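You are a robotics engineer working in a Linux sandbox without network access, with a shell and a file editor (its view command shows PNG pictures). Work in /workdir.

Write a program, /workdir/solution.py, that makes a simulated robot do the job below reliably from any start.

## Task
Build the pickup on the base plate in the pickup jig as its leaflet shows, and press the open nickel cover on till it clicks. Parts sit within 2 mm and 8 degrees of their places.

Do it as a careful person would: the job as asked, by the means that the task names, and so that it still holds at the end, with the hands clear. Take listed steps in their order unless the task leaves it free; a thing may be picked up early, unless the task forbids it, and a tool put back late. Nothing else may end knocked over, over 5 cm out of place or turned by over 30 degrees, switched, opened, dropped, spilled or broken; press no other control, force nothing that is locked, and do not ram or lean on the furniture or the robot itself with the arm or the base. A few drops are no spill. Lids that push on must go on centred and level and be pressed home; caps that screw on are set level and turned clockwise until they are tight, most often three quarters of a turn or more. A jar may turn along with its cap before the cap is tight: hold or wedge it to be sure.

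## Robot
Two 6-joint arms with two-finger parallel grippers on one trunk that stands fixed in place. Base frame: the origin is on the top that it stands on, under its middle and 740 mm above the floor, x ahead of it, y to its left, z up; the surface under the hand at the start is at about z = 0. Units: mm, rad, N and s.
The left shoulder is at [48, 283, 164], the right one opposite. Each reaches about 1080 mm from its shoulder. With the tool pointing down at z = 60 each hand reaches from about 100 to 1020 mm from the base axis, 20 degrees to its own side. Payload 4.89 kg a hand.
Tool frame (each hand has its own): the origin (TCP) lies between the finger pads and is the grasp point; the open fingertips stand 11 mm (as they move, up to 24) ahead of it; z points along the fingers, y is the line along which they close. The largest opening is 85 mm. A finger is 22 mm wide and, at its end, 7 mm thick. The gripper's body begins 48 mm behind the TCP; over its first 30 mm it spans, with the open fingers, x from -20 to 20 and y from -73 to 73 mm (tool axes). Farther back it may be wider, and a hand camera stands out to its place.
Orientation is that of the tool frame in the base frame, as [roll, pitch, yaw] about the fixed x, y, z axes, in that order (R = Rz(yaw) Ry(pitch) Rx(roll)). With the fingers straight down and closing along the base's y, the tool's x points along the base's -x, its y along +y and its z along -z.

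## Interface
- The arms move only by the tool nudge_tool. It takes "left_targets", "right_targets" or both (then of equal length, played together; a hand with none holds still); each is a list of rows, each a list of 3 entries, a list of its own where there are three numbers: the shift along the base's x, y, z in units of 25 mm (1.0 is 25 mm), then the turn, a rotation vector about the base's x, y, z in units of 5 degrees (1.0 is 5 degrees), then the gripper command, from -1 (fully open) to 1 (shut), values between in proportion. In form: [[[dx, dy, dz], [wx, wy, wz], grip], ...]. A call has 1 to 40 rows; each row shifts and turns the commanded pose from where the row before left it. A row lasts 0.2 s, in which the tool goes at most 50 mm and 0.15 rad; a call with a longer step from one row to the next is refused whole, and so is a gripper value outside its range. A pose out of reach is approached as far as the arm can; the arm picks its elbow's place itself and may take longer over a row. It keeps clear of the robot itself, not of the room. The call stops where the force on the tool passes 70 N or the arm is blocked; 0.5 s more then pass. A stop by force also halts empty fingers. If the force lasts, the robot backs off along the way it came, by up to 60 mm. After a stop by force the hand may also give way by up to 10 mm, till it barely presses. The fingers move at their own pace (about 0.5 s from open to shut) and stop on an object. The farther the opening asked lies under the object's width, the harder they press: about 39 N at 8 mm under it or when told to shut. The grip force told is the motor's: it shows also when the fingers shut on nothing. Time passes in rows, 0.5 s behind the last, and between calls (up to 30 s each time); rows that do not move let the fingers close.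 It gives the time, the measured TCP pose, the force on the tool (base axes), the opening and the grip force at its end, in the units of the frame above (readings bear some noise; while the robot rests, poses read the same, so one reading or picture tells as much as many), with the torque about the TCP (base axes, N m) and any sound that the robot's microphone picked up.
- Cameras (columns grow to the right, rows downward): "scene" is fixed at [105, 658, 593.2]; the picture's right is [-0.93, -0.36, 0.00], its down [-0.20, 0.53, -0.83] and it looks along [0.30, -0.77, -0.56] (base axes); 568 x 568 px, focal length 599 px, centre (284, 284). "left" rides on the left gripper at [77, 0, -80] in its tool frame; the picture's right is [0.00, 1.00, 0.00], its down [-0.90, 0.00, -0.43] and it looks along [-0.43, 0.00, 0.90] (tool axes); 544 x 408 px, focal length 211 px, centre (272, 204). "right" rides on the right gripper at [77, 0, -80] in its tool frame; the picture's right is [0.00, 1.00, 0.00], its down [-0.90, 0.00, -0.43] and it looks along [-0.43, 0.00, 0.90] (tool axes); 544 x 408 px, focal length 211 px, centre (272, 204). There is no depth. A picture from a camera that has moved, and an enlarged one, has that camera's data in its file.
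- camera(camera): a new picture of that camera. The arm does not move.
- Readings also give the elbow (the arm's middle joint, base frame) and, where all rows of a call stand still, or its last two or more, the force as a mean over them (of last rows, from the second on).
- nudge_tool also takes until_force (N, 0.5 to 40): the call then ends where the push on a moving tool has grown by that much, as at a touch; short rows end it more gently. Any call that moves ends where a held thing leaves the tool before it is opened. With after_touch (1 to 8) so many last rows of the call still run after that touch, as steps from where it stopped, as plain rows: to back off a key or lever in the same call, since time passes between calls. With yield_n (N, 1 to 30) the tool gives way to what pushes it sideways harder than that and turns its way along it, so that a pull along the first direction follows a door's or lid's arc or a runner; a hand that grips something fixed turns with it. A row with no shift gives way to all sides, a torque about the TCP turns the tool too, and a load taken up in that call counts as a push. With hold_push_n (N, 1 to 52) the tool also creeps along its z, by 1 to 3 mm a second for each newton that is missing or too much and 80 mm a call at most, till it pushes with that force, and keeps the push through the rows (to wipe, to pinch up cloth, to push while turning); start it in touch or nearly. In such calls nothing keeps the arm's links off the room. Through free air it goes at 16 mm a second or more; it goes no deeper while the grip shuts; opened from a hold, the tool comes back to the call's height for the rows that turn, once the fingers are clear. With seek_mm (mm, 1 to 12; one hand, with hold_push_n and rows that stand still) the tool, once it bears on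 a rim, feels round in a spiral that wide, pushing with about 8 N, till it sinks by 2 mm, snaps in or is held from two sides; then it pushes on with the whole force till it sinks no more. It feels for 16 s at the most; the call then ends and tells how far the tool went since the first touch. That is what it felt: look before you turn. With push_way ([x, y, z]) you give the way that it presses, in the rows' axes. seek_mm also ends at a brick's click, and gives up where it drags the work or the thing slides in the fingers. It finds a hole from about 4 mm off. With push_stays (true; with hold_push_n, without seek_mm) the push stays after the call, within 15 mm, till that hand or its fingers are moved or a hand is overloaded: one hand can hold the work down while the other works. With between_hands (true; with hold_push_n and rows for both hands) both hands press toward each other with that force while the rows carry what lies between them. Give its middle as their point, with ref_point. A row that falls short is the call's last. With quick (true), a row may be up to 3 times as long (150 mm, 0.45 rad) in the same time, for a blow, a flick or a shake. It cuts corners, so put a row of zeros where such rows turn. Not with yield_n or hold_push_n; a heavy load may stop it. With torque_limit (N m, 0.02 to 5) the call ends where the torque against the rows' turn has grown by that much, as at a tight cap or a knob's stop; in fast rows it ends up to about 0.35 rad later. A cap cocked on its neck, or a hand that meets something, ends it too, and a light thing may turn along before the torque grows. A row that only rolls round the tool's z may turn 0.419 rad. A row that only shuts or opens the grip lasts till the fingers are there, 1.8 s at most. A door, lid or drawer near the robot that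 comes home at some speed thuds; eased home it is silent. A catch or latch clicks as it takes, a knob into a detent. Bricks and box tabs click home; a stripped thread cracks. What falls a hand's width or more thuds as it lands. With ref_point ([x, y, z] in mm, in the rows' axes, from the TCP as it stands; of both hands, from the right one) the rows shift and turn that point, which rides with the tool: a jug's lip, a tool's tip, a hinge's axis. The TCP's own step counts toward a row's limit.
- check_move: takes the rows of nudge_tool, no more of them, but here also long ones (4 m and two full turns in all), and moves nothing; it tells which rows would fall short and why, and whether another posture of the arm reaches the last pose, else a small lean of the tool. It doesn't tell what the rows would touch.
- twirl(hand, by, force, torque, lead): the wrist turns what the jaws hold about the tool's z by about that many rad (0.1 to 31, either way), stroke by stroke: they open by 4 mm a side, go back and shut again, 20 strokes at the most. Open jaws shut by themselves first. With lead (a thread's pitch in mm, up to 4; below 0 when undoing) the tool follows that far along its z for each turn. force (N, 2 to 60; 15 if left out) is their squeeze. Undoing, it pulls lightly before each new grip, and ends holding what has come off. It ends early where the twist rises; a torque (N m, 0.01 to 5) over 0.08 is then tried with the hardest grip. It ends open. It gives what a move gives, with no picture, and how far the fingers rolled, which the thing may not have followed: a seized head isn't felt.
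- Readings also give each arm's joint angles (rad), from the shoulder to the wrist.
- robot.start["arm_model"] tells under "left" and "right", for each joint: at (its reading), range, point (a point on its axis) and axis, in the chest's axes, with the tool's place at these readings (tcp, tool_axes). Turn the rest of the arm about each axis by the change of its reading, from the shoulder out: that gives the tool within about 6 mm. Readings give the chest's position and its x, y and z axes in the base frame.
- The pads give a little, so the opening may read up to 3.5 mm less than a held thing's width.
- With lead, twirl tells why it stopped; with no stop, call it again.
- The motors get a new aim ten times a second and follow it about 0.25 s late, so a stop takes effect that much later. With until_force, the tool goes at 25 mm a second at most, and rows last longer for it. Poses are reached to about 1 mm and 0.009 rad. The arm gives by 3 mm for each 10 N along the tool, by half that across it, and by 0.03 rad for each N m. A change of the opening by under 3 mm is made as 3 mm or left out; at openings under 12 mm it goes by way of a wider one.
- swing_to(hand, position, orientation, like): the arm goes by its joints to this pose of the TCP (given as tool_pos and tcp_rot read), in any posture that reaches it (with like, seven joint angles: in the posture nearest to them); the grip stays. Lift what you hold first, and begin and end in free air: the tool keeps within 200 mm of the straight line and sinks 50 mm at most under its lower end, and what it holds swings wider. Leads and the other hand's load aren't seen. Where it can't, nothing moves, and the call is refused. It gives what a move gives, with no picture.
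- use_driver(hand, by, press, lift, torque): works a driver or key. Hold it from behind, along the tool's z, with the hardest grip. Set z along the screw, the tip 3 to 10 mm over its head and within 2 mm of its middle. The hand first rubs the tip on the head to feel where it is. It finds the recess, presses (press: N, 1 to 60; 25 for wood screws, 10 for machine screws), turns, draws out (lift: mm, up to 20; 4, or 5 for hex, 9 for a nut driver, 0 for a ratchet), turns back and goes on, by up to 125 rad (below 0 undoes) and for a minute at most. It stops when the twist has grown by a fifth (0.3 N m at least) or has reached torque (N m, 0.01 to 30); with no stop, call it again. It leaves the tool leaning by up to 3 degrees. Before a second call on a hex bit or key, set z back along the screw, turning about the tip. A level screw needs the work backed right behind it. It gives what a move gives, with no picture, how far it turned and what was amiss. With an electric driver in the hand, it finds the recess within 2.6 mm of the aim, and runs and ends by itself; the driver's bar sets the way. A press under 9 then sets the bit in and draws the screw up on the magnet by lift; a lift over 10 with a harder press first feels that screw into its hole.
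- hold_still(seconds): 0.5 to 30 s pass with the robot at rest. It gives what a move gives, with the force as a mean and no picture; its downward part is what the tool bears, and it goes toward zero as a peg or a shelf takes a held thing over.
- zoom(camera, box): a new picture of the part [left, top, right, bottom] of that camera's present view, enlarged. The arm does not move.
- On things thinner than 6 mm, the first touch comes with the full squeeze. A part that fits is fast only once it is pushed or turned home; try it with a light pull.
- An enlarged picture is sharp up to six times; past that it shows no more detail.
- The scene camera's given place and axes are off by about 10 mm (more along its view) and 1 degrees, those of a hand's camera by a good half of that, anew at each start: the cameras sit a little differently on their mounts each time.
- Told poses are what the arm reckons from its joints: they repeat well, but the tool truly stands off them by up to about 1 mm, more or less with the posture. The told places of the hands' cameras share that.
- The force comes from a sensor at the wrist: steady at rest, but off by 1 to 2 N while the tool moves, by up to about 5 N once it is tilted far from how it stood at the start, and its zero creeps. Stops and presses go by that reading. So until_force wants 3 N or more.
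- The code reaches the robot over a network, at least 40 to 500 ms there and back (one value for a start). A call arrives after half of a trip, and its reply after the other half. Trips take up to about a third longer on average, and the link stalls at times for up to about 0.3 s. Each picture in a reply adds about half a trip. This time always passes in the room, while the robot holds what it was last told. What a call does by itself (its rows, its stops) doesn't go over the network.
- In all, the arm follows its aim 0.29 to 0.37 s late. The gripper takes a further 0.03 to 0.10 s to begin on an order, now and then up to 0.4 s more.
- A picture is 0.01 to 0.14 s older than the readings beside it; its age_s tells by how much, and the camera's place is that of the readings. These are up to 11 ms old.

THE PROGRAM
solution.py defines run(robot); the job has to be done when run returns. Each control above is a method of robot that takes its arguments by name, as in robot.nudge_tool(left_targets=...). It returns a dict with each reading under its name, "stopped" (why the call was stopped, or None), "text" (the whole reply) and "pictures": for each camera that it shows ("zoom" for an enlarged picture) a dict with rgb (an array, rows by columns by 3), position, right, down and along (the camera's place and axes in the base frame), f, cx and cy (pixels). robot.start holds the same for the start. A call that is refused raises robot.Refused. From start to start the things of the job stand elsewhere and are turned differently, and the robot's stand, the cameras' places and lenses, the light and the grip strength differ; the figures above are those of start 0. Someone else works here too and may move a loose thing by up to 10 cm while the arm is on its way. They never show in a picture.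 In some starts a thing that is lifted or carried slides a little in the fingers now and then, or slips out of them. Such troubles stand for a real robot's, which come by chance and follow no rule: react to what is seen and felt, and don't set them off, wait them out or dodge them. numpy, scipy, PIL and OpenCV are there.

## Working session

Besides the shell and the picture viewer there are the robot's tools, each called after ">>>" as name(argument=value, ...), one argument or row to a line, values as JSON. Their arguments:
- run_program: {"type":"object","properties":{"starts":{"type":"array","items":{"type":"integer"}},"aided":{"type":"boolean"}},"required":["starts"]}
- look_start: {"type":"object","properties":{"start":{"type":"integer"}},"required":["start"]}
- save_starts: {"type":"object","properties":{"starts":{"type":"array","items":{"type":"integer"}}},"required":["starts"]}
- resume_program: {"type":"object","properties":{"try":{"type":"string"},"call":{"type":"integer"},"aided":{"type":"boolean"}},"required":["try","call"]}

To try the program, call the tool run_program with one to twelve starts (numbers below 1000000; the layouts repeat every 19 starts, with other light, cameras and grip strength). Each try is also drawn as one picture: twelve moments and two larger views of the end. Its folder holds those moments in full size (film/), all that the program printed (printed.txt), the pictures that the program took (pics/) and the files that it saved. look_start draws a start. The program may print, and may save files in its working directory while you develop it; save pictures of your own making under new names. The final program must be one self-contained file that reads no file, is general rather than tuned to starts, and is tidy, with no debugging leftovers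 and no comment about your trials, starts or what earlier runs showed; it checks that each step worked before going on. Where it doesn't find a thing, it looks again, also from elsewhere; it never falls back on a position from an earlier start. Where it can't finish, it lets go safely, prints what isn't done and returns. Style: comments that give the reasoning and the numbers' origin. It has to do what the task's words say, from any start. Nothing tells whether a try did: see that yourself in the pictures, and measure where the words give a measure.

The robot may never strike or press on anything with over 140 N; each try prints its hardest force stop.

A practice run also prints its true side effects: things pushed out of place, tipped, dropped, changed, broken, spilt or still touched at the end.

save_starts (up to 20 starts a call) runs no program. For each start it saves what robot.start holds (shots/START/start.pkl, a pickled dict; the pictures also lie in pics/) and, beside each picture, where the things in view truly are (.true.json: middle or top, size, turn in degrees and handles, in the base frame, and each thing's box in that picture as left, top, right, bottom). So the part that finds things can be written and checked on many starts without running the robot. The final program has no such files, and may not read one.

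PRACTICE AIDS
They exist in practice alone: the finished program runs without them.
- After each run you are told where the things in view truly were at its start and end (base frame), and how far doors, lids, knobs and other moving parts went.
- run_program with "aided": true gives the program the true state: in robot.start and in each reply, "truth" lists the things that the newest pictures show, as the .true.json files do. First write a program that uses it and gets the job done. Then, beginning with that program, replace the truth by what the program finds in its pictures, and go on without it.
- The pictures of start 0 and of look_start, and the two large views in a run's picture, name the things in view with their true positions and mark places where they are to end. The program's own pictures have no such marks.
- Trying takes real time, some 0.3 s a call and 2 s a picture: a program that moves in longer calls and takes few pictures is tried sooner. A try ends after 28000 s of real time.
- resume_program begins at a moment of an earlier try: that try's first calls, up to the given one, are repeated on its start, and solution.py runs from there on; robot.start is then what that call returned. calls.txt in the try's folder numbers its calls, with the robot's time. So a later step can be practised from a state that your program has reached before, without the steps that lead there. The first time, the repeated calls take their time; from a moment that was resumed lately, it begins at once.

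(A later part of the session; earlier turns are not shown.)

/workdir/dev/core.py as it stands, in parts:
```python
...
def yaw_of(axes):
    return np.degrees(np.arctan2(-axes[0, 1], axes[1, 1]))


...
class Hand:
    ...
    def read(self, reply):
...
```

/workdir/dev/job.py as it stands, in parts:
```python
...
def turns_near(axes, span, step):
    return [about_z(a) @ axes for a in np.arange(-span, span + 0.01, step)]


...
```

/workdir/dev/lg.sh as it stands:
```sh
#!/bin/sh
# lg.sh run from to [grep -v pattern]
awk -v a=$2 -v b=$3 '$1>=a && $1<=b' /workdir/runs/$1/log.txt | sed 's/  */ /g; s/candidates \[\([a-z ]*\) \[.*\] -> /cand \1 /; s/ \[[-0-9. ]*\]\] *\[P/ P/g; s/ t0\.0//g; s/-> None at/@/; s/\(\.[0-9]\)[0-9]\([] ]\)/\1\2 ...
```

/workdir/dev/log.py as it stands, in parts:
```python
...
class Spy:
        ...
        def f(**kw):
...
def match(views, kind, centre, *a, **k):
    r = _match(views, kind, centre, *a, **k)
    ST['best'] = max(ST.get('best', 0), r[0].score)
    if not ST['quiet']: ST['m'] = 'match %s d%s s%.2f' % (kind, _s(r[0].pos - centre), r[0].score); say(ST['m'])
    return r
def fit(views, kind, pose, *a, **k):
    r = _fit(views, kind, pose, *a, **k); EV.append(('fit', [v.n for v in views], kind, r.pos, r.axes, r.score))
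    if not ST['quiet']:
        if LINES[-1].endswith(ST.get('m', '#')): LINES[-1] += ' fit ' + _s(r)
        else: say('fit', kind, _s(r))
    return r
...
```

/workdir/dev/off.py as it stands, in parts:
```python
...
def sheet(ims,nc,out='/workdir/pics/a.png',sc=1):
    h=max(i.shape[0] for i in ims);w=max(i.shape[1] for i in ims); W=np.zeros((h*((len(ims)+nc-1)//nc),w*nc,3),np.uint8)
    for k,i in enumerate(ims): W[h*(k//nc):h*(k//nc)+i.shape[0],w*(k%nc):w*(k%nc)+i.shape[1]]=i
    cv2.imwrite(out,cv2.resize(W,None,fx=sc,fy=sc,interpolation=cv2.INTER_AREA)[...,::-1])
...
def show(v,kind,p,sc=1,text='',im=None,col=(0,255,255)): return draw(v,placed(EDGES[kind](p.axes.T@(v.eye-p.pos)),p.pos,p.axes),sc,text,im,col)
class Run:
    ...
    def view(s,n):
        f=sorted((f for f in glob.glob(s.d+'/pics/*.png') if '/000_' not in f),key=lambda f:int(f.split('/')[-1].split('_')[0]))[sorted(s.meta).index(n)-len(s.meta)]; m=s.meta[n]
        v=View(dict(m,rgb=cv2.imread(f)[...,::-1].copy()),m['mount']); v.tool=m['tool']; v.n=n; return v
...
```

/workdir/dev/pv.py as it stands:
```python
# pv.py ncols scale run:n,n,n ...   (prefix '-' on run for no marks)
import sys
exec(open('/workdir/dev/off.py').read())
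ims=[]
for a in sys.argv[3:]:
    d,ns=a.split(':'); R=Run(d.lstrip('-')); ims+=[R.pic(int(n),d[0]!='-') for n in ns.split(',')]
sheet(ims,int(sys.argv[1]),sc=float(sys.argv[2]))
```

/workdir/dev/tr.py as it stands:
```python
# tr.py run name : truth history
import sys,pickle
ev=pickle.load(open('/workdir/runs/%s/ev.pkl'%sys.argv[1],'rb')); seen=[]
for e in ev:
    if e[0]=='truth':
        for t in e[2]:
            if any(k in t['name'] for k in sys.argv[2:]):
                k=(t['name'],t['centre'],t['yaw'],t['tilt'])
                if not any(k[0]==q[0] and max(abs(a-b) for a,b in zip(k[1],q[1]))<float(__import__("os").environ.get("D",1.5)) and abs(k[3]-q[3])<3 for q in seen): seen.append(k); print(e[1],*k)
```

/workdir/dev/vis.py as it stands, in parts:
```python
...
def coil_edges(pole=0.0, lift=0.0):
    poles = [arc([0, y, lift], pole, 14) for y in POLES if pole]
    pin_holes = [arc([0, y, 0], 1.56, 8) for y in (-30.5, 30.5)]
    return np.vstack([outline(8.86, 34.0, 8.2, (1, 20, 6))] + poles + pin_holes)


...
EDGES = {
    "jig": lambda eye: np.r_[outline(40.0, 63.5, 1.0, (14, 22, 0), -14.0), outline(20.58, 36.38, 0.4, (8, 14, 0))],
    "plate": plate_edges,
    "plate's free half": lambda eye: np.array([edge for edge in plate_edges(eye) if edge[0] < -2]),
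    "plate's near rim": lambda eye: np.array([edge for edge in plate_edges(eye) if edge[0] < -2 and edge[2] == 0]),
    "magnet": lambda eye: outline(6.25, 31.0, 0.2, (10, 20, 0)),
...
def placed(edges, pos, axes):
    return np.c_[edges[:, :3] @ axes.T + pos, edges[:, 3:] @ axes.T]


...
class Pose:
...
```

```bash
cd /workdir; grep -v " fit cover" runs/034_start51/log.txt | cut -c1-260
```

```text
   0 begin
   2 lower [[336.80 -100.00 45.04] 6 0.70] -> 3.96 at [336.50 -100.60 49.00] F [0.40 -0.80 2.00] w 72.7 q 29.8 STOP
   2 > release [] t=617
   3  open_to [80.70] -> None at [336.50 -100.60 48.90] F [0.30 -0.60 0.30] w 80.9 q 0.1 
   5 released pos [ 335.9 -100.2   68.3] F [ 0.5 -0.5  0.1] w 80.9 heard  [([335.0, -101.0, 36.0], 90.0, 0), ([341.0, -114.0, 24.0], -90.0, 0)] P(335.69 -100.82 44.83 y0.0 t0.1 s0.93)
   6 open_to [62] -> None at [335.90 -100.20 68.80] F [0.70 -0.70 -0.10] w 61.9 q 0.1 
   8 above pos [ 335.5 -101.2   69.8] F [ 0.6 -0.5  0.1] w 61.9 heard  [([335.0, -101.0, 36.0], 90.0, 0), ([341.0, -114.0, 24.0], -90.0, 0)] P(335.69 -100.52 44.98 y-0.1 t0.2 s0.79)
   9 lower [[335.30 -100.45 58.92] 4 0.70] -> 3.38 at [335.70 -100.50 62.30] F [0.60 -0.50 1.60] w 61.9 q 0.2 STOP
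   9 top [ 335.3  -100.45   61.92]
  10 touch pos [ 335.7 -100.5   62.3] F [ 0.6 -0.5  1.6] w 61.9 heard  [([336.0, -101.0, 36.0], 90.0, 0), ([341.0, -114.0, 24.0], -90.0, 0)] P(335.90 -100.88 44.76 y0.3 t0.3 s0.66)
  11 [0.05, 0.1, 0.05]
  12 step0 pos [ 335.7 -100.6   62.2] F [ 0.4 -0.4  3. ] w 61.9 heard  [([336.0, -101.0, 36.0], 90.0, 0), ([341.0, -114.0, 24.0], -90.0, 0)] P(335.92 -100.91 44.67 y0.3 t0.3 s0.61)
  13 [0.07, 0.15, 0.05]
  14 step1 pos [ 335.7 -100.9   61.8] F [-0.2  0.2  7.5] w 62.4 heard  [([336.0, -101.0, 36.0], 90.0, 0), ([341.0, -114.0, 24.0], -90.0, 0)] P(335.90 -101.02 44.54 y0.0 t0.1 s0.63)
  15 [0.05, 0.12, 0.05]
  16 step2 pos [ 335.2 -100.9   61.8] F [ 1.1 -0.2  9.7] w 62.4 heard  [([335.0, -101.0, 36.0], 90.0, 0), ([341.0, -114.0, 24.0], -90.0, 0)] P(335.81 -101.19 44.38 y0.2 t0.1 s0.65)
  17 [0.07, 0.13, 0.05]
  18 step3 pos [ 335.4 -101.3   61.5] F [-0.9  1.2 12.1] w 63.1 heard  [([336.0, -101.0, 35.0], 90.0, 0), ([341.0, -114.0, 24.0], -90.0, 0)] P(336.02 -101.22 44.28 y-0.1 t0.2 s0.66)
  19 [0.07, 0.11, 0.05]
  20 step4 pos [ 335.3 -100.9   61.4] F [-0.5 -0.5 14.2] w 63.1 heard  [([336.0, -101.0, 35.0], 90.0, 0), ([341.0, -114.0, 24.0], -90.0, 0)] P(335.94 -101.23 44.32 y0.1 t0.1 s0.65)
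  21 [0.13, 0.18, 0.04]
  22 step5 pos [ 335.7 -101.2   61.1] F [-0.7 -0.4 17. ] w 63.6 heard  [([336.0, -101.0, 35.0], 90.0, 0), ([341.0, -114.0, 24.0], -90.0, 0)] P(335.92 -101.29 44.37 y-0.1 t0.3 s0.65)
  23 [0.15, 0.15, 0.03]
  24 step6 pos [ 335.7 -101.3   60.9] F [-1.  -0.3 19. ] w 64.1 heard  [([336.0, -101.0, 35.0], 90.0, 0), ([341.0, -114.0, 24.0], -90.0, 0)] P(335.87 -101.25 44.30 y-0.1 t0.4 s0.63)
  25 !! snap None
  25 [0.21, 0.21, 0.04]
  26 step7 pos [ 335.2 -101.2   59.9] F [-2.9  1.  22.8] w 63.6 heard snap [([335.0, -101.0, 34.0], 90.0, 0), ([341.0, -114.0, 24.0], -90.0, 0)] P(335.56 -101.16 43.18 y-0.2 t0.4 s0.66)
  27 [0.26, 0.28, 0.05]
  28 step8 pos [ 335.3 -101.3   59.8] F [-4.2  1.2 23.9] w 63.6 heard  [([335.0, -101.0, 34.0], 90.0, 0), ([341.0, -114.0, 24.0], -90.0, 0)] P(335.70 -101.18 43.11 y0.1 t0.2 s0.67)
  29 !! None stopped in row 5 (left hand): the held thing left the tool; the commanded pose is now the measured one
  30 > inspect [] t=645
  34  match plate's near rim d[0.30 -0.90 0.00] s0.76 fit P(335.39 -101.23 26.31 y-0.0 t0.0 s0.81)
  34  match cream coil d[0.00 -0.60 0.00] s0.61 fit P(326.58 -101.28 41.31 y0.0 t0.0 s0.53)
  34 inspect  -> V34
  35 end pos [ 365.8 -100.5   95.2] F [-0.3 -0.3  0. ] w 61.2 heard  [([335.0, -101.0, 35.0], 90.0, 0), ([341.0, -114.0, 24.0], -90.0, 0)] P(335.32 -100.89 43.54 y0.2 t0.5 s0.87)
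  35 [ 335.39 -101.23   26.31]
  36 END t=651  mount [ 0.97  0.28  5.13  4.95  4.94 -0.64] P(335.39 -101.23 26.31 y-0.0 t0.0 s0.81)
```

```bash
cd /workdir
dev/lg.sh 031_start40 462 503 "slug"; D=0.1 python dev/tr.py 031_start40 "nickel cover" "base plate" coil | awk '$1>460 || $1<2'; dev/lg.sh 031_start54 490 515 "slug"; D=0.1 python dev/tr.py 031_start54 "nickel cover" "base plate" coil | awk '$1>490'
```

```text
 462 lower [[461.1 -134.5 20.4]] -> 0.6 at [460.8 -134.1 21.0] F [0.2 -0.1 0.9] w 82.5 q 0.0 
 463 open_to [63.0] @ [460.9 -134.1 21.2] F [0.4 -0.1 1.6] w 72.8 q 32.6 
 464 take -> G(0,0,0)
 464 > put [cover(0, 0)] t=726
 468 match cover d[-0.3 -0.3 0.0] s0.8 fit P(365.4 1.0 91.5 y-0.2 t0.3 s0.82)
 469 match plate's near rim d[0.3 0.6 0.0] s0.8 fit P(336.3 1.2 26.1 y-0.2 s0.74)
 469 match cream coil d[0.3 0.3 0.0] s0.7 fit P(326.3 0.3 41.1 y0.0 s0.70)
 471 match cover d[0.3 0.3 0.0] s0.9 fit P(366.3 1.0 78.3 y-0.2 t0.3 s0.87)
 472 match plate's near rim d[0.3 -0.6 0.0] s0.8 fit P(336.3 0.8 26.1 y-0.2 s0.86)
 472 match cream coil d[0.0 0.0 0.0] s0.7 fit P(326.4 0.3 41.1 y0.0 s0.65)
 474 line_up [cover(0, 0)] @ [336.4 0.9 67.8] F [0.2 -0.2 0.5] w 72.8 q 32.6 
 475 lower [[336.3 0.8 45.2] 6 0.7] -> 16.5 at [336.2 0.5 61.8] F [0.6 0.2 2.1] w 72.8 q 32.5 STOP
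 475 press [cover 47.7] -> False
 478 match cover d[0.3 0.0 0.0] s0.9 fit P(366.5 0.4 77.8 y-0.2 t0.3 s0.83)
 479 match plate's near rim d[0.3 0.0 0.0] s0.8 fit P(336.4 0.7 26.1 y-0.1 s0.83)
 479 match cream coil d[0.0 0.0 0.0] s0.7 fit P(326.3 0.3 41.1 y0.1 s0.66)
 482 line_up [cover(0, 0)] @ [336.6 1.1 67.7] F [-0.1 0.0 0.6] w 72.8 q 32.6 
 483 lower [[336.4 0.9 45.1] 6 0.7] -> 16.2 at [336.6 1.1 61.4] F [0.7 0.0 2.5] w 72.8 q 33.0 STOP
 483 press [cover 47.6] -> False
 486 match cover d[-0.3 0.3 0.0] s0.8 fit P(366.2 0.8 77.5 y-0.1 t0.5 s0.86)
 487 match plate's near rim d[-0.3 0.0 0.0] s0.8 fit P(336.0 0.7 26.1 y-0.0 s0.85)
 487 match cream coil d[0.0 0.0 0.0] s0.7 fit P(326.5 0.3 41.1 y-0.1 s0.67)
 491 line_up [cover(0, 0)] @ [336.3 0.8 67.6] F [0.3 0.4 0.9] w 72.8 q 32.4 
 492 lower [[336.3 0.7 45.1] 6 0.7] -> 16.9 at [336.2 0.4 62.1] F [0.1 0.1 2.6] w 72.8 q 32.6 STOP
 492 press [cover 47.6] -> False
 495 match cover d[0.6 -0.3 0.0] s0.9 fit P(366.7 0.6 77.7 y-0.0 t0.6 s0.86)
 496 match plate's near rim d[0.3 -0.3 0.0] s0.8 fit P(336.3 0.5 26.1 y-0.1 s0.83)
 496 match cream coil d[0.3 -0.3 0.0] s0.7 fit P(326.7 0.1 41.1 y-0.0 s0.69)
 499 line_up [cover(0, 0)] @ [336.1 1.2 67.4] F [0.2 0.0 0.7] w 72.8 q 33.0 
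 500 lower [[336.1 0.8 45.0] 6 0.7] -> 3.6 at [336.4 0.8 48.7] F [0.7 -0.2 1.5] w 72.8 q 32.3 STOP
 501 !! snap None
 501 lower [[336.2 0.8 34.2] 28 0.7] -> 7.7 at [336.8 -0.0 42.0] F [-1.1 2.1 21.4] w 72.8 q 32.5 
 501 press [cover 47.5] -> True
 502 open_to [80.8] @ [336.7 -0.0 42.1] F [0.5 0.0 1.4] w 81.6 q 0.1 
1 cream slug coil [200.0, -128.0, 6.0] 24.0 0
1 black screw coil [178.0, -225.0, 6.0] -91.0 0
1 open nickel cover [460.0, -135.0, 9.0] 89.0 0
1 pickup base plate [341.0, -13.0, 24.0] -90.0 0
463 open nickel cover [460.0, -134.0, 9.0] 89.0 0
464 open nickel cover [460.0, -134.0, 16.0] 89.0 0
465 open nickel cover [460.0, -134.0, 82.0] 89.0 0
467 open nickel cover [365.0, 1.0, 83.0] 90.0 0
470 open nickel cover [365.0, 1.0, 69.0] 90.0 0
473 open nickel cover [335.0, 1.0, 61.0] 90.0 0
474 open nickel cover [335.0, 1.0, 55.0] 90.0 0
475 cream slug coil [326.0, 0.0, 36.0] 90.0 5
475 open nickel cover [335.0, 1.0, 49.0] 90.0 0
476 open nickel cover [335.0, 1.0, 69.0] 90.0 0
477 open nickel cover [366.0, 0.0, 69.0] 90.0 0
488 open nickel cover [336.0, 0.0, 61.0] 90.0 1
490 open nickel cover [336.0, 1.0, 55.0] 90.0 1
492 open nickel cover [336.0, 0.0, 49.0] 90.0 1
493 open nickel cover [335.0, 0.0, 69.0] 90.0 1
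494 open nickel cover [366.0, 1.0, 69.0] 90.0 1
500 black screw coil [345.0, 0.0, 35.0] -90.0 1
500 open nickel cover [335.0, 0.0, 36.0] 90.0 2
501 cream slug coil [326.0, -1.0, 35.0] 90.0 1
501 black screw coil [345.0, -1.0, 35.0] -90.0 1
501 open nickel cover [335.0, 0.0, 34.0] 90.0 0
502 open nickel cover [335.0, 0.0, 35.0] 90.0 0
 493 match cover d[-0.3 -0.3 0.0] s0.9 fit P(365.3 -1.1 91.1 y0.2 t0.3 s0.79)
 494 match plate's near rim d[0.0 0.3 0.0] s0.9 fit P(335.7 -0.7 25.8 y-0.3 s0.87)
 494 match cream coil d[-0.3 0.0 0.0] s0.7 fit P(325.5 -1.2 40.8 y-0.1 s0.57)
 496 match cover d[0.3 0.3 0.0] s0.9 fit P(366.0 -0.6 78.0 y-0.3 t0.4 s0.80)
 497 match plate's near rim d[0.3 0.0 0.0] s0.8 fit P(335.8 -0.7 25.8 y-0.3 s0.85)
 497 match cream coil d[0.0 0.0 0.0] s0.7 fit P(325.7 -1.1 40.8 y-0.3 s0.66)
 502 line_up [cover(0, 0)] @ [336.9 -1.0 67.4] F [-0.2 0.0 -0.5] w 72.8 q 27.9 
 503 lower [[336.6 -0.5 44.9] 6 0.7] -> 16.1 at [337.0 -0.1 61.1] F [0.1 0.0 1.1] w 72.8 q 28.2 STOP
 503 press [cover 47.4] -> False
 506 match cover d[0.3 0.3 0.0] s0.9 fit P(366.0 -0.1 78.0 y-0.4 t0.9 s0.81)
 507 match plate's near rim d[0.0 0.0 0.0] s0.8 fit P(335.8 -0.8 25.8 y-0.3 s0.86)
 507 match cream coil d[0.0 -0.3 0.0] s0.7 fit P(325.9 -1.2 40.8 y-0.5 s0.63)
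 512 line_up [cover(0, 0)] @ [336.3 -0.8 67.9] F [-0.4 -0.1 -0.1] w 72.8 q 28.7 
 513 lower [[336.1 -0.9 44.9] 6 0.7] -> 3.2 at [336.4 -0.9 48.2] F [-0.2 -0.4 1.0] w 72.8 q 28.6 STOP
 514 !! snap None
 514 lower [[336.2 -0.9 33.7] 28 0.7] -> 7.8 at [337.0 -0.8 41.6] F [-1.9 2.9 20.7] w 72.8 q 28.4 
 514 press [cover 47.4] -> True
 515 open_to [80.8] @ [337.1 -0.7 41.9] F [-0.1 -0.3 0.1] w 81.6 q 0.1 
492 open nickel cover [364.0, -1.0, 83.0] 90.0 0
495 open nickel cover [365.0, 0.0, 70.0] 90.0 0
498 open nickel cover [335.0, 0.0, 61.0] 90.0 0
499 open nickel cover [335.0, -1.0, 55.0] 90.0 0
501 open nickel cover [334.0, -1.0, 55.0] 90.0 2
503 open nickel cover [335.0, 0.0, 49.0] 90.0 1
504 open nickel cover [335.0, 0.0, 70.0] 90.0 1
508 open nickel cover [334.0, -1.0, 62.0] 90.0 0
509 open nickel cover [334.0, -1.0, 56.0] 90.0 0
510 open nickel cover [334.0, -2.0, 56.0] 90.0 1
513 open nickel cover [334.0, -1.0, 36.0] 90.0 0
514 cream slug coil [326.0, -1.0, 35.0] 90.0 1
514 black screw coil [345.0, -1.0, 35.0] 90.0 1
514 open nickel cover [335.0, -1.0, 34.0] 90.0 0
514 pickup base plate [341.0, -14.0, 24.0] -90.0 0
515 open nickel cover [335.0, -1.0, 35.0] 90.0 0
```

```bash
cd /workdir; cat > /tmp/t1.py <<'E'
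exec(open('/workdir/dev/off.py').read())
import re
EDGES['both']=lambda eye: np.r_[placed(coil_edges(2.83,0.4),[9,0,0],np.eye(3)),placed(coil_edges(),[-9,0,0],np.eye(3))]
ims=[]
for s in (40,41,43,44,45,48,49,50,51,52,53,54):
    R=Run('031_start%d'%s)
    k=[i for i,l in enumerate(R.log) if '> put [cover' in l][0]
    n0=int(R.log[k].split()[0]); n1=[int(l.split()[0]) for l in R.log[k:] if 'snap' in l or 'press [cover' in l and s in(51,52)][0]
    F=[e for e in R.ev if e[0]=='fit' and n0<e[1][0]<n1 and e[2].startswith('plate')]
    pl=[e for e in R.ev if e[0]=='fit' and e[2]=="plate's free half"][-1]
    print(s,'free half',pl[3])
    for e in F[:3]:
        v=R.view(e[1][0]); p=Pose(e[3]+[0,0,15],e[4])
        m=match([v],'both',p.pos,2.5,turns_near(p.axes,4,1),0.3)[0]; f=fit([v],'both',m,[1,1,0,0,0,0.03],(4,3,2))
        c=[q for q in R.ev if q[0]=='fit' and q[1]==e[1] and q[2]=='cream coil']
        T=[t for q in R.ev if q[0]=='truth' and q[1]==e[1][0] for t in q[2] if 'coil' in t['name']]
        print('  ',e[1][0],'rim',e[3][:2],'cream',c and c[0][3][:2]+[9,0],'both',f.pos[:2],'%.1f m%.2f s%.2f'%(yaw_of(f.axes),m.score,f.score),[t['centre'][:2] for t in T])
        if s in (40,54) and e is not F[0] and len(ims)<4: ims.append(show(v,'both',f,1.3))
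sheet(ims[:1]+ims[2:3],2)
E
python /tmp/t1.py
```

```text
40 free half [335.8    0.8   26.14]Traceback (most recent call last):
  File "/tmp/t1.py", line 14, in <module>
    m=match([v],'both',p.pos,2.5,turns_near(p.axes,4,1),0.3)[0]; f=fit([v],'both',m,[1,1,0,0,0,0.03],(4,3,2))
                                 ^^^^^^^^^^
NameError: name 'turns_near' is not defined
```

View /workdir/pics/a.png

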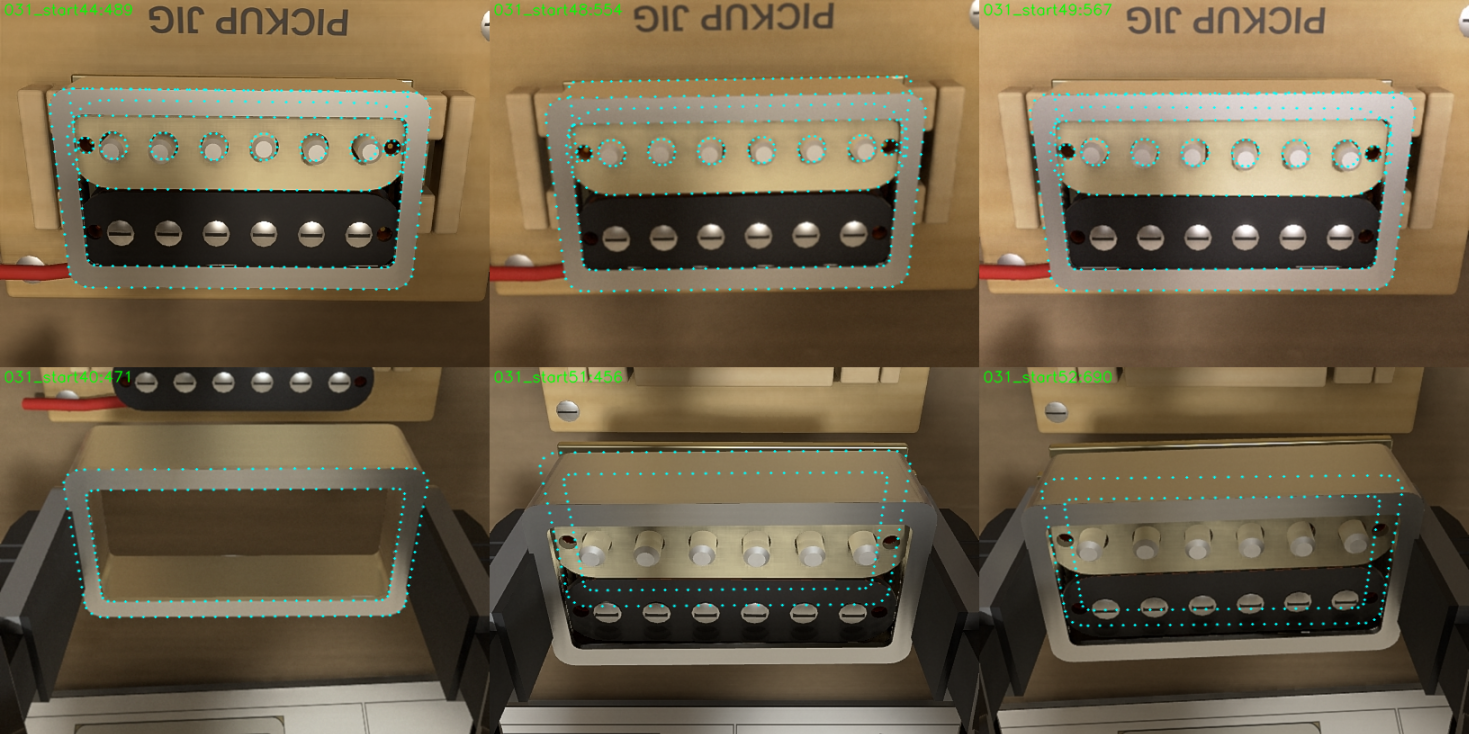

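```bash
cd /workdir; sed -i "s#^import re#exec(open('/workdir/dev/job.py').read())#" /tmp/t1.py; python /tmp/t1.py
```

```text
40 free half [335.8    0.8   26.14]
   469 rim [336.3    1.22] cream [335.35   0.34] both [335.75   0.73] -0.4 m0.92 s0.67 [[326.0, 0.0], [344.0, 0.0]]
   472 rim [336.36   0.8 ] cream [335.44   0.34] both [335.74   0.68] 0.2 m0.91 s0.59 [[326.0, 0.0], [344.0, 0.0]]
   479 rim [336.42   0.75] cream [335.39   0.32] both [335.99   0.7 ] -0.3 m0.90 s0.69 [[326.0, 0.0], [344.0, 0.0]]
41 free half [284.01  48.71  25.62]
   497 rim [283.88  48.94] cream [283.21  48.27] both [284.12  49.24] 0.2 m0.77 s0.73 [[276.0, 49.0], [294.0, 49.0]]
   500 rim [283.81  48.49] cream [283.15  48.25] both [283.99  49.2 ] 0.2 m0.77 s0.72 [[276.0, 49.0], [294.0, 49.0]]
43 free half [ 335.65 -100.23   25.94]
   507 rim [ 336.14 -101.66] cream [ 335.93 -102.22] both [ 335.77 -101.94] 0.9 m0.96 s0.81 [[326.0, -102.0], [344.0, -101.0]]
   510 rim [ 335.57 -101.49] cream [ 335.79 -102.03] both [ 335.67 -101.76] 0.9 m0.96 s0.82 [[326.0, -102.0], [344.0, -101.0]]
44 free half [334.93  -0.37  25.79]
   473 rim [334.91  -0.44] cream [334.46  -0.94] both [334.82  -0.95] 0.3 m0.95 s0.72 [[325.0, -1.0], [343.0, -1.0]]
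   476 rim [335.02  -0.28] cream [334.52  -0.9 ] both [335.    -0.93] 0.2 m0.95 s0.70 [[325.0, -1.0], [343.0, -1.0]]
45 free half [283.66 -49.26  25.93]
   489 rim [283.92 -49.29] cream [283.33 -49.62] both [283.75 -49.47] 0.3 m0.92 s0.73 [[275.0, -50.0], [293.0, -50.0]]
   492 rim [283.74 -49.25] cream [283.13 -49.65] both [283.61 -49.52] 0.3 m0.91 s0.74 [[275.0, -50.0], [293.0, -50.0]]
48 free half [334.26   0.32  25.6 ]
   541 rim [334.63   0.13] cream [333.46   0.58] both [334.38  -0.04] 0.1 m0.83 s0.66 [[325.0, 1.0], [344.0, 0.0]]
   544 rim [334.66   0.03] cream [333.81   0.43] both [333.98   0.16] -0.9 m0.83 s0.38 [[325.0, 1.0], [344.0, 0.0]]
49 free half [334.4   -0.57  26.34]
   553 rim [334.57  -0.83] cream [334.48  -1.43] both [334.71  -0.86] 0.8 m0.91 s0.74 [[326.0, -1.0], [344.0, -1.0]]
   556 rim [334.64  -0.74] cream [334.77  -1.34] both [334.76  -0.79] 0.8 m0.94 s0.75 [[326.0, -1.0], [344.0, -1.0]]
50 free half [336.26   0.76  26.14]
   735 rim [336.81   0.86] cream [335.83   1.26] both [336.97   0.76] 0.1 m0.77 s0.70 [[326.0, 1.0], [345.0, 1.0]]
   738 rim [336.47   0.91] cream [335.96   1.32] both [337.1    0.85] 0.1 m0.75 s0.70 [[326.0, 1.0], [345.0, 1.0]]
51 free half [ 335.42 -100.19   26.31]
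   443 rim [ 335.59 -100.37] cream [ 335.76 -100.79] both [ 335.98 -100.8 ] -0.1 m0.96 s0.77 [[327.0, -101.0], [345.0, -101.0]]
   446 rim [ 335.3  -100.45] cream [ 335.49 -100.92] both [ 335.71 -100.87] -0.1 m0.97 s0.77 [[327.0, -101.0], [345.0, -101.0]]
52 free half [335.5   -0.34  26.46]
   676 rim [335.83  -1.37] cream [335.7   -1.81] both [335.85  -1.4 ] 0.3 m0.92 s0.72 [[326.0, -1.0], [344.0, -1.0]]
   679 rim [335.82  -1.21] cream [335.7   -1.69] both [335.89  -1.26] 0.4 m0.92 s0.69 [[326.0, -1.0], [344.0, -1.0]]
53 free half [335.82   0.71  26.55]
   552 rim [335.63   0.09] cream [335.41  -0.35] both [335.83   0.55] -0.8 m0.86 s0.68 [[326.0, 0.0], [345.0, 1.0]]
   574 rim [335.88   0.13] cream [335.77  -0.28] both [336.08   0.61] -0.8 m0.85 s0.69 [[326.0, 0.0], [345.0, 1.0]]
   577 rim [335.57   0.36] cream [335.52  -0.08] both [335.79   0.83] -0.7 m0.86 s0.70 [[326.0, 0.0], [345.0, 1.0]]
54 free half [335.15  -0.96  25.89]
   494 rim [335.76  -0.73] cream [334.56  -1.29] both [335.53  -0.89] -0.2 m0.83 s0.68 [[325.0, -1.0], [344.0, -1.0]]
   497 rim [335.81  -0.7 ] cream [334.71  -1.13] both [334.71  -1.18] -0.2 m0.82 s0.47 [[325.0, -1.0], [344.0, -1.0]]
   507 rim [335.82  -0.85] cream [334.97  -1.27] both [335.37  -0.97] -0.3 m0.90 s0.70 [[325.0, -1.0], [344.0, -1.0]]
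```

View /workdir/pics/a.png

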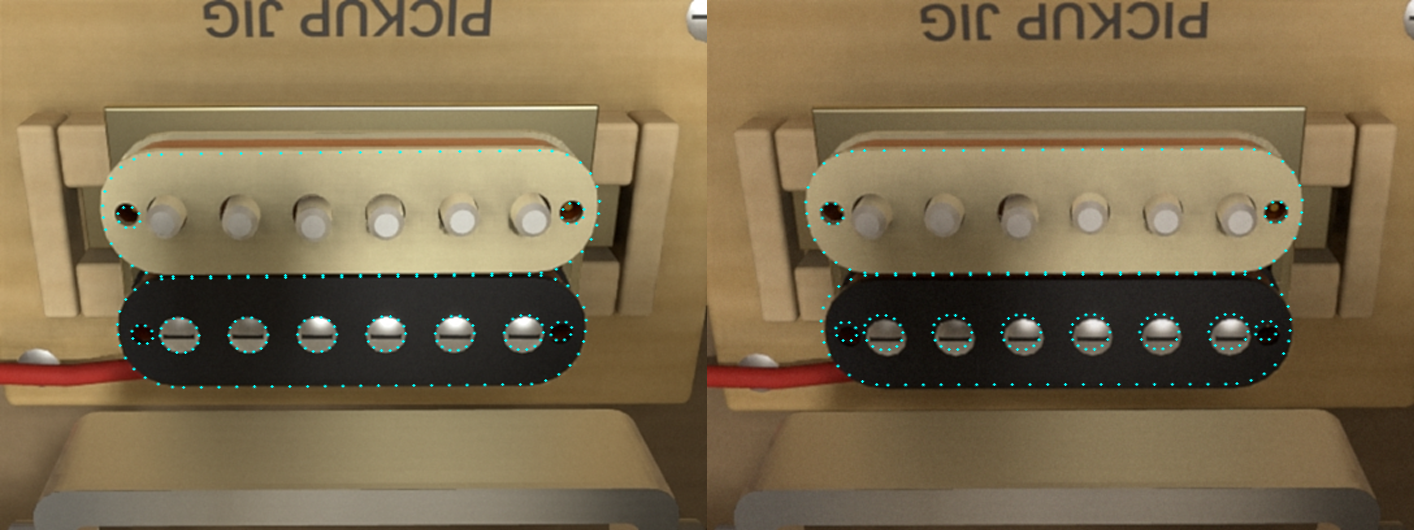

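```bash
cd /workdir; python dev/sm.py 031 420; awk '/> put \[cream/{f=1} f' runs/031_start53/log.txt | head -48 | sed 's/  */ /g' | cut -c1-150; D=0.1 python dev/tr.py 031_start53 "cream" "base plate" | head -30
```

```text
031_start40:  || cover: 475 pressF; 483 pressF; 492 pressF; || : 508 END t=803  ;
031_start41:  || slug(-15): 302 check_holdF; 302 park; 313 seatedF; || : 511 END t=758  ;
031_start43:  || magnet: 78 check_holdF; 78 park; 89 seatedF; || : 522 END t=730  ;
031_start44:  || cover: 489 seatedF; 506 park; 518 seatedF; 535 park; 547 seatedF; 564 park; 576 seatedF; 593 park; 605 seatedF; 622 park; 634 seatedF; 651 park; 663 seatedF; 680 park; 692 seatedF; 709 park; 721 seatedF; 738 park; 750 seatedF; 767 park; 779 seatedF; 796 park; 808 seatedF; || : 809 END t=1211 Stopped: the cover could not be put in its place. Not fitted: cover.;
031_start45:  || slug(-25): 267 check_holdF; 267 park; 278 seatedF; || : 506 END t=797  ;
031_start48:  || : 41 tie_to_fingersF; || cover: 554 seatedF; 571 park; 583 seatedF; 600 park; 612 seatedF; 629 park; 641 seatedF; 658 park; 670 seatedF; 687 park; 699 seatedF; 716 park; 728 seatedF; 745 park; 757 seatedF; 774 park; 786 seatedF; 803 park; 815 seatedF; 832 park; 844 seatedF; 861 park; 873 seatedF; || : 874 END t=1459 Stopped: the cover could not be put in its place. Not fitted: cover.;
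031_start49:  || slug(5): 380 check_holdF; 380 park; 391 seatedF; || cover: 567 seatedF; 584 park; 596 seatedF; 613 park; 625 seatedF; 642 park; 654 seatedF; 671 park; 683 seatedF; 700 park; 712 seatedF; 729 park; 741 seatedF; 758 park; 770 seatedF; 787 park; 799 seatedF; 816 park; 828 seatedF; 845 park; 857 seatedF; 874 park; 886 seatedF; || : 887 END t=1169 Stopped: the cover could not be put in its place. Not fitted: cover.;
031_start50:  || spacer(-12.6,0): 110 check_holdF; 110 park; 113 X set_down 'part slipped out of fingers'); 118 seatedF; || slug(5): 388 check_holdF; 388 park; 399 seatedF; || : 750 END t=1061  ;
031_start51:  || cover: 453 pressF; 456 check_holdF; 456 park; 468 seatedF; 485 park; 496 seatedF; 562 turn tipped cover P(545.5 21.2 47.4 y-9.5 t8.6; 592 X grasp 'tipped cover is no longer there'); 592 X take 'tipped cover is no longer there'); 597 seatedF; 759 turn tipped cover P(228.3 -107.4 44.6 y-57.9 t2.0; 789 X grasp 'tipped cover is no longer there'); 789 X take 'tipped cover is no longer there'); 794 seatedF; 984 turn ti
031_start52:  || slug(-25): 263 check_holdF; 263 park; 274 seatedF; || cover: 687 pressF; 690 check_holdF; 690 park; 702 seatedF; 719 park; 731 seatedF; 748 park; 760 seatedF; 777 park; 789 seatedF; 806 park; 818 seatedF; 835 park; 847 seatedF; 864 park; 875 seatedF; 892 park; 903 seatedF; 920 park; 931 seatedF; 945 turn tipped cover P(451.6 -6.5 41.7 y-34.0 t0.0; 969 X grasp 'tipped cover is no longer there'); 969 X take 'tipped
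031_start53:  || creamcoil(-9,0): 220 pressF; 227 pressF; 237 pressF; 247 pressF; 248 park; 260 seatedF; || cover: 541 check_holdF; 541 park; 552 seatedF; || : 591 END t=748  ;
031_start54:  || slug(5): 356 check_holdF; 356 park; 367 seatedF; || cover: 503 pressF; || : 521 END t=729  ;
 208 > put [cream coil(-9, 0)] t=289
 212 match cream coil d[-1.50 0.30 0.00] s0.94 fit P(355.35 1.00 86.59 y0.2 t0.2 s0.94)
 212 check_hold [cream coil] -> True
 213 match plate's free half d[-0.30 0.00 0.00] s0.88 fit P(335.63 0.82 26.55 y0.2 t0.0 s0.84)
 213 match spacer d[0.00 0.00 0.00] s0.99 fit P(323.18 0.66 30.55 y0.1 t0.0 s1.00)
 213 seated [spacer(-12.6, 0) V213 0.50] -> True
 215 match cream coil d[0.00 -0.30 0.00] s0.95 fit P(357.04 1.63 64.70 y0.1 t0.1 s0.95)
 215 check_hold [cream coil] -> True
 216 match plate's free half d[0.00 0.30 0.00] s0.90 fit P(335.59 1.00 26.55 y0.2 t0.0 s0.94)
 219 line_up [cream coil(-9, 0)] -> None at [328.40 0.60 59.20] F [-0.30 -0.90 -1.20] w 67.7 q 25.6 
 220 lower [[328.51 0.85 47.34] 6 0.70] -> 8.46 at [328.70 0.30 55.80] F [-0.50 -1.50 -0.90] w 67.7 q 25.2 STOP
 220 press [cream coil 49.84] -> False
 223 match cream coil d[-1.50 0.00 0.00] s0.94 fit P(355.34 1.66 64.92 y-0.2 t0.4 s0.94)
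 223 check_hold [cream coil] -> True
 224 match plate's free half d[-0.30 -0.30 0.00] s0.90 fit P(335.33 0.70 26.55 y-0.2 t0.0 s0.95)
 226 line_up [cream coil(-9, 0)] -> None at [329.50 0.60 58.70] F [-0.40 -1.10 -0.30] w 67.7 q 25.5 
 227 lower [[329.60 0.66 47.41] 6 0.70] -> 9.29 at [329.90 0.90 56.70] F [-0.50 -0.70 1.90] w 67.7 q 25.5 STOP
 227 press [cream coil 49.91] -> False
 230 match cream coil d[0.00 0.00 0.00] s0.95 fit P(356.40 1.50 64.95 y-0.1 t0.5 s0.94)
 230 check_hold [cream coil] -> True
 231 match plate's free half d[0.00 0.00 0.00] s0.91 fit P(335.40 0.72 26.55 y-0.2 t0.0 s0.84)
 236 line_up [cream coil(-9, 0)] -> None at [329.40 0.90 59.00] F [-0.30 -0.60 -1.20] w 67.7 q 25.3 
 237 lower [[329.59 0.79 47.39] 6 0.70] -> 9.01 at [329.50 0.80 56.40] F [-1.10 -1.00 0.20] w 67.7 q 26.4 STOP
 237 press [cream coil 49.89] -> False
 240 match cream coil d[-0.30 0.30 0.00] s0.96 fit P(356.04 0.62 64.74 y-0.2 t0.3 s0.94)
 240 check_hold [cream coil] -> True
 241 match plate's free half d[0.00 0.00 0.00] s0.92 fit P(335.53 0.77 26.55 y-0.1 t0.0 s0.88)
 246 line_up [cream coil(-9, 0)] -> None at [329.50 0.90 59.40] F [-0.30 -0.50 -0.60] w 67.7 q 25.5 
 247 lower [[329.23 0.56 47.52] 6 0.70] -> 8.08 at [329.50 0.50 55.60] F [-0.40 -0.50 0.20] w 67.7 q 25.5 STOP
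 247 press [cream coil 50.02] -> False
 248 put -> False
 248 > park [0] t=335
 248 free_spot [0] -> [[[225.53 -9.23 0.55] -52.11] [[225.53 -19.23 0.55] -52.89] [[225.53 -29.23 0.55] -53.64] [[215.53 -9.23 0.55] -53.15] [[215.53 
 249 > set_down [[225.53 -9.23 0.55] R(y-52.1 t0.0)] t=335
 253 lower [[225.53 -9.23 37.00]] -> 0.10 at [225.70 -9.30 37.10] F [-0.50 -0.60 -0.70] w 67.7 q 25.8 
 254 lower [[225.53 -9.23 15.00] 3.00 0.80] -> 5.70 at [225.70 -9.20 20.70] F [0.00 0.10 -0.10] w 67.7 q 25.4 STOP
 254 > release [8.00] t=347
 255 open_to [75.70] -> None at [225.70 -9.20 20.60] F [-0.20 0.00 -0.80] w 76.3 q 0.1 
 256 > inspect [] t=350
 260 match plate's near rim d[0.00 -0.60 0.00] s0.95 fit P(335.68 0.42 26.55 y-0.1 t0.0 s0.96)
 260 inspect -> V260
 260 match cream coil d[0.30 -2.10 0.00] s0.21
 260 seated [cream coil(-9, 0) V260] -> False
 260 > attempt [cream coil(-9, 0)] t=354
 262 candidates [cream coil [[[225.70 -9.10 0.55] V262]]] -> [[P(224.70 -7.10 11.55 y-52.0 t0.0 s0.94) [232.47 -12.84 358.83]]]
 266 confirm [cream coil P(224.70 -7.10 11.55 y-52.0 t0.0 s0.94) [232.47 -12.84 358.83]] -> [cream coil P(224.34 -6.70 11.55 y-52.7 t0.0 s0.98) V264 T
 266 > take [[cream coil P(224.34 -6.70 11.55 y-52.7 t0.0 s0.98) V264 True] 0.00] t=361
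 267 > grasp [G(0,0,0) P(224.34 -6.70 11.55 y-52.7 t0.0 s0.98)] t=361
1 cream slug coil [405.0, 27.0, 6.0] -83.0 0
1 pickup base plate [341.0, -13.0, 24.0] -90.0 0
117 pickup base plate [341.0, -13.0, 25.0] -90.0 0
152 pickup base plate [341.0, -12.0, 24.0] -90.0 0
207 cream slug coil [405.0, 26.0, 6.0] -84.0 0
208 cream slug coil [405.0, 26.0, 13.0] -84.0 0
209 cream slug coil [405.0, 26.0, 81.0] -84.0 0
211 cream slug coil [355.0, 1.0, 80.0] -90.0 0
214 cream slug coil [357.0, 1.0, 58.0] -90.0 0
217 cream slug coil [325.0, 1.0, 50.0] -90.0 1
218 cream slug coil [325.0, 1.0, 44.0] -90.0 1
220 cream slug coil [325.0, 1.0, 41.0] -90.0 1
221 cream slug coil [325.0, 1.0, 59.0] -90.0 1
222 cream slug coil [355.0, 2.0, 58.0] -90.0 1
225 cream slug coil [326.0, 1.0, 50.0] -90.0 1
226 cream slug coil [326.0, 1.0, 44.0] -90.0 1
227 cream slug coil [326.0, 1.0, 42.0] -90.0 1
228 cream slug coil [326.0, 1.0, 58.0] -90.0 1
229 cream slug coil [356.0, 1.0, 59.0] -90.0 1
233 cream slug coil [326.0, 1.0, 45.0] -90.0 1
237 cream slug coil [327.0, 1.0, 42.0] -90.0 2
238 cream slug coil [327.0, 1.0, 58.0] -90.0 2
239 cream slug coil [356.0, 0.0, 58.0] -90.0 0
242 cream slug coil [327.0, 0.0, 50.0] -90.0 0
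243 cream slug coil [327.0, 0.0, 46.0] -90.0 1
245 cream slug coil [325.0, 1.0, 45.0] -90.0 0
247 cream slug coil [326.0, 1.0, 41.0] -90.0 0
248 cream slug coil [326.0, 1.0, 59.0] -90.0 0
250 cream slug coil [326.0, 1.0, 80.0] -90.0 0
252 cream slug coil [224.0, -6.0, 80.0] -143.0 0
```

```bash
cd /workdir; for p in 41:302 45:267 49:380 50:388 52:263 54:356 43:78 50:110 53:541; do s=${p%:*}; n=${p#*:}; awk -v n=$n '$1==n' runs/031_start$s/log.txt | head -1 | sed 's/  */ /g' | cut -c1-150; done; python dev/pv.py 3 0.8 031_start41:302 031_start45:267 031_start49:380 031_start50:388 031_start52:263 031_start54:356 031_start43:78 031_start50:110 031_start53:541
```

```text
 302 match held slug d[0.60 0.60 0.00] s0.41 fit P(305.03 33.49 75.52 y-0.1 t0.0 s0.60)
 267 match held slug d[0.30 -0.15 0.00] s0.49 fit P(305.02 -74.64 76.16 y0.5 t0.4 s0.63)
 380 match held slug d[0.30 0.75 0.00] s0.46 fit P(355.56 3.95 75.75 y15.3 t0.4 s0.59)
 388 match held slug d[-2.10 1.80 0.00] s0.20 fit P(353.59 8.68 74.66 y-0.1 t0.1 s0.17)
 263 match held slug d[-1.80 -0.90 0.00] s0.12 fit P(354.51 -26.29 75.36 y0.0 t0.0 s0.07)
 356 match held slug d[0.45 1.50 0.00] s0.13 fit P(355.54 5.31 75.80 y14.7 t0.2 s0.08)
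 78 match magnet d[-1.50 2.10 0.00] s0.80 fit P(335.96 -158.29 75.15 y-179.9 t0.2 s0.61)
 110 match spacer d[-1.80 0.00 0.00] s0.90 fit P(351.03 -0.85 79.32 y-179.3 t0.2 s0.82)
 541 match cover d[2.70 0.00 0.00] s0.47 fit P(369.03 0.21 90.89 y0.3 t0.4 s0.73)
```

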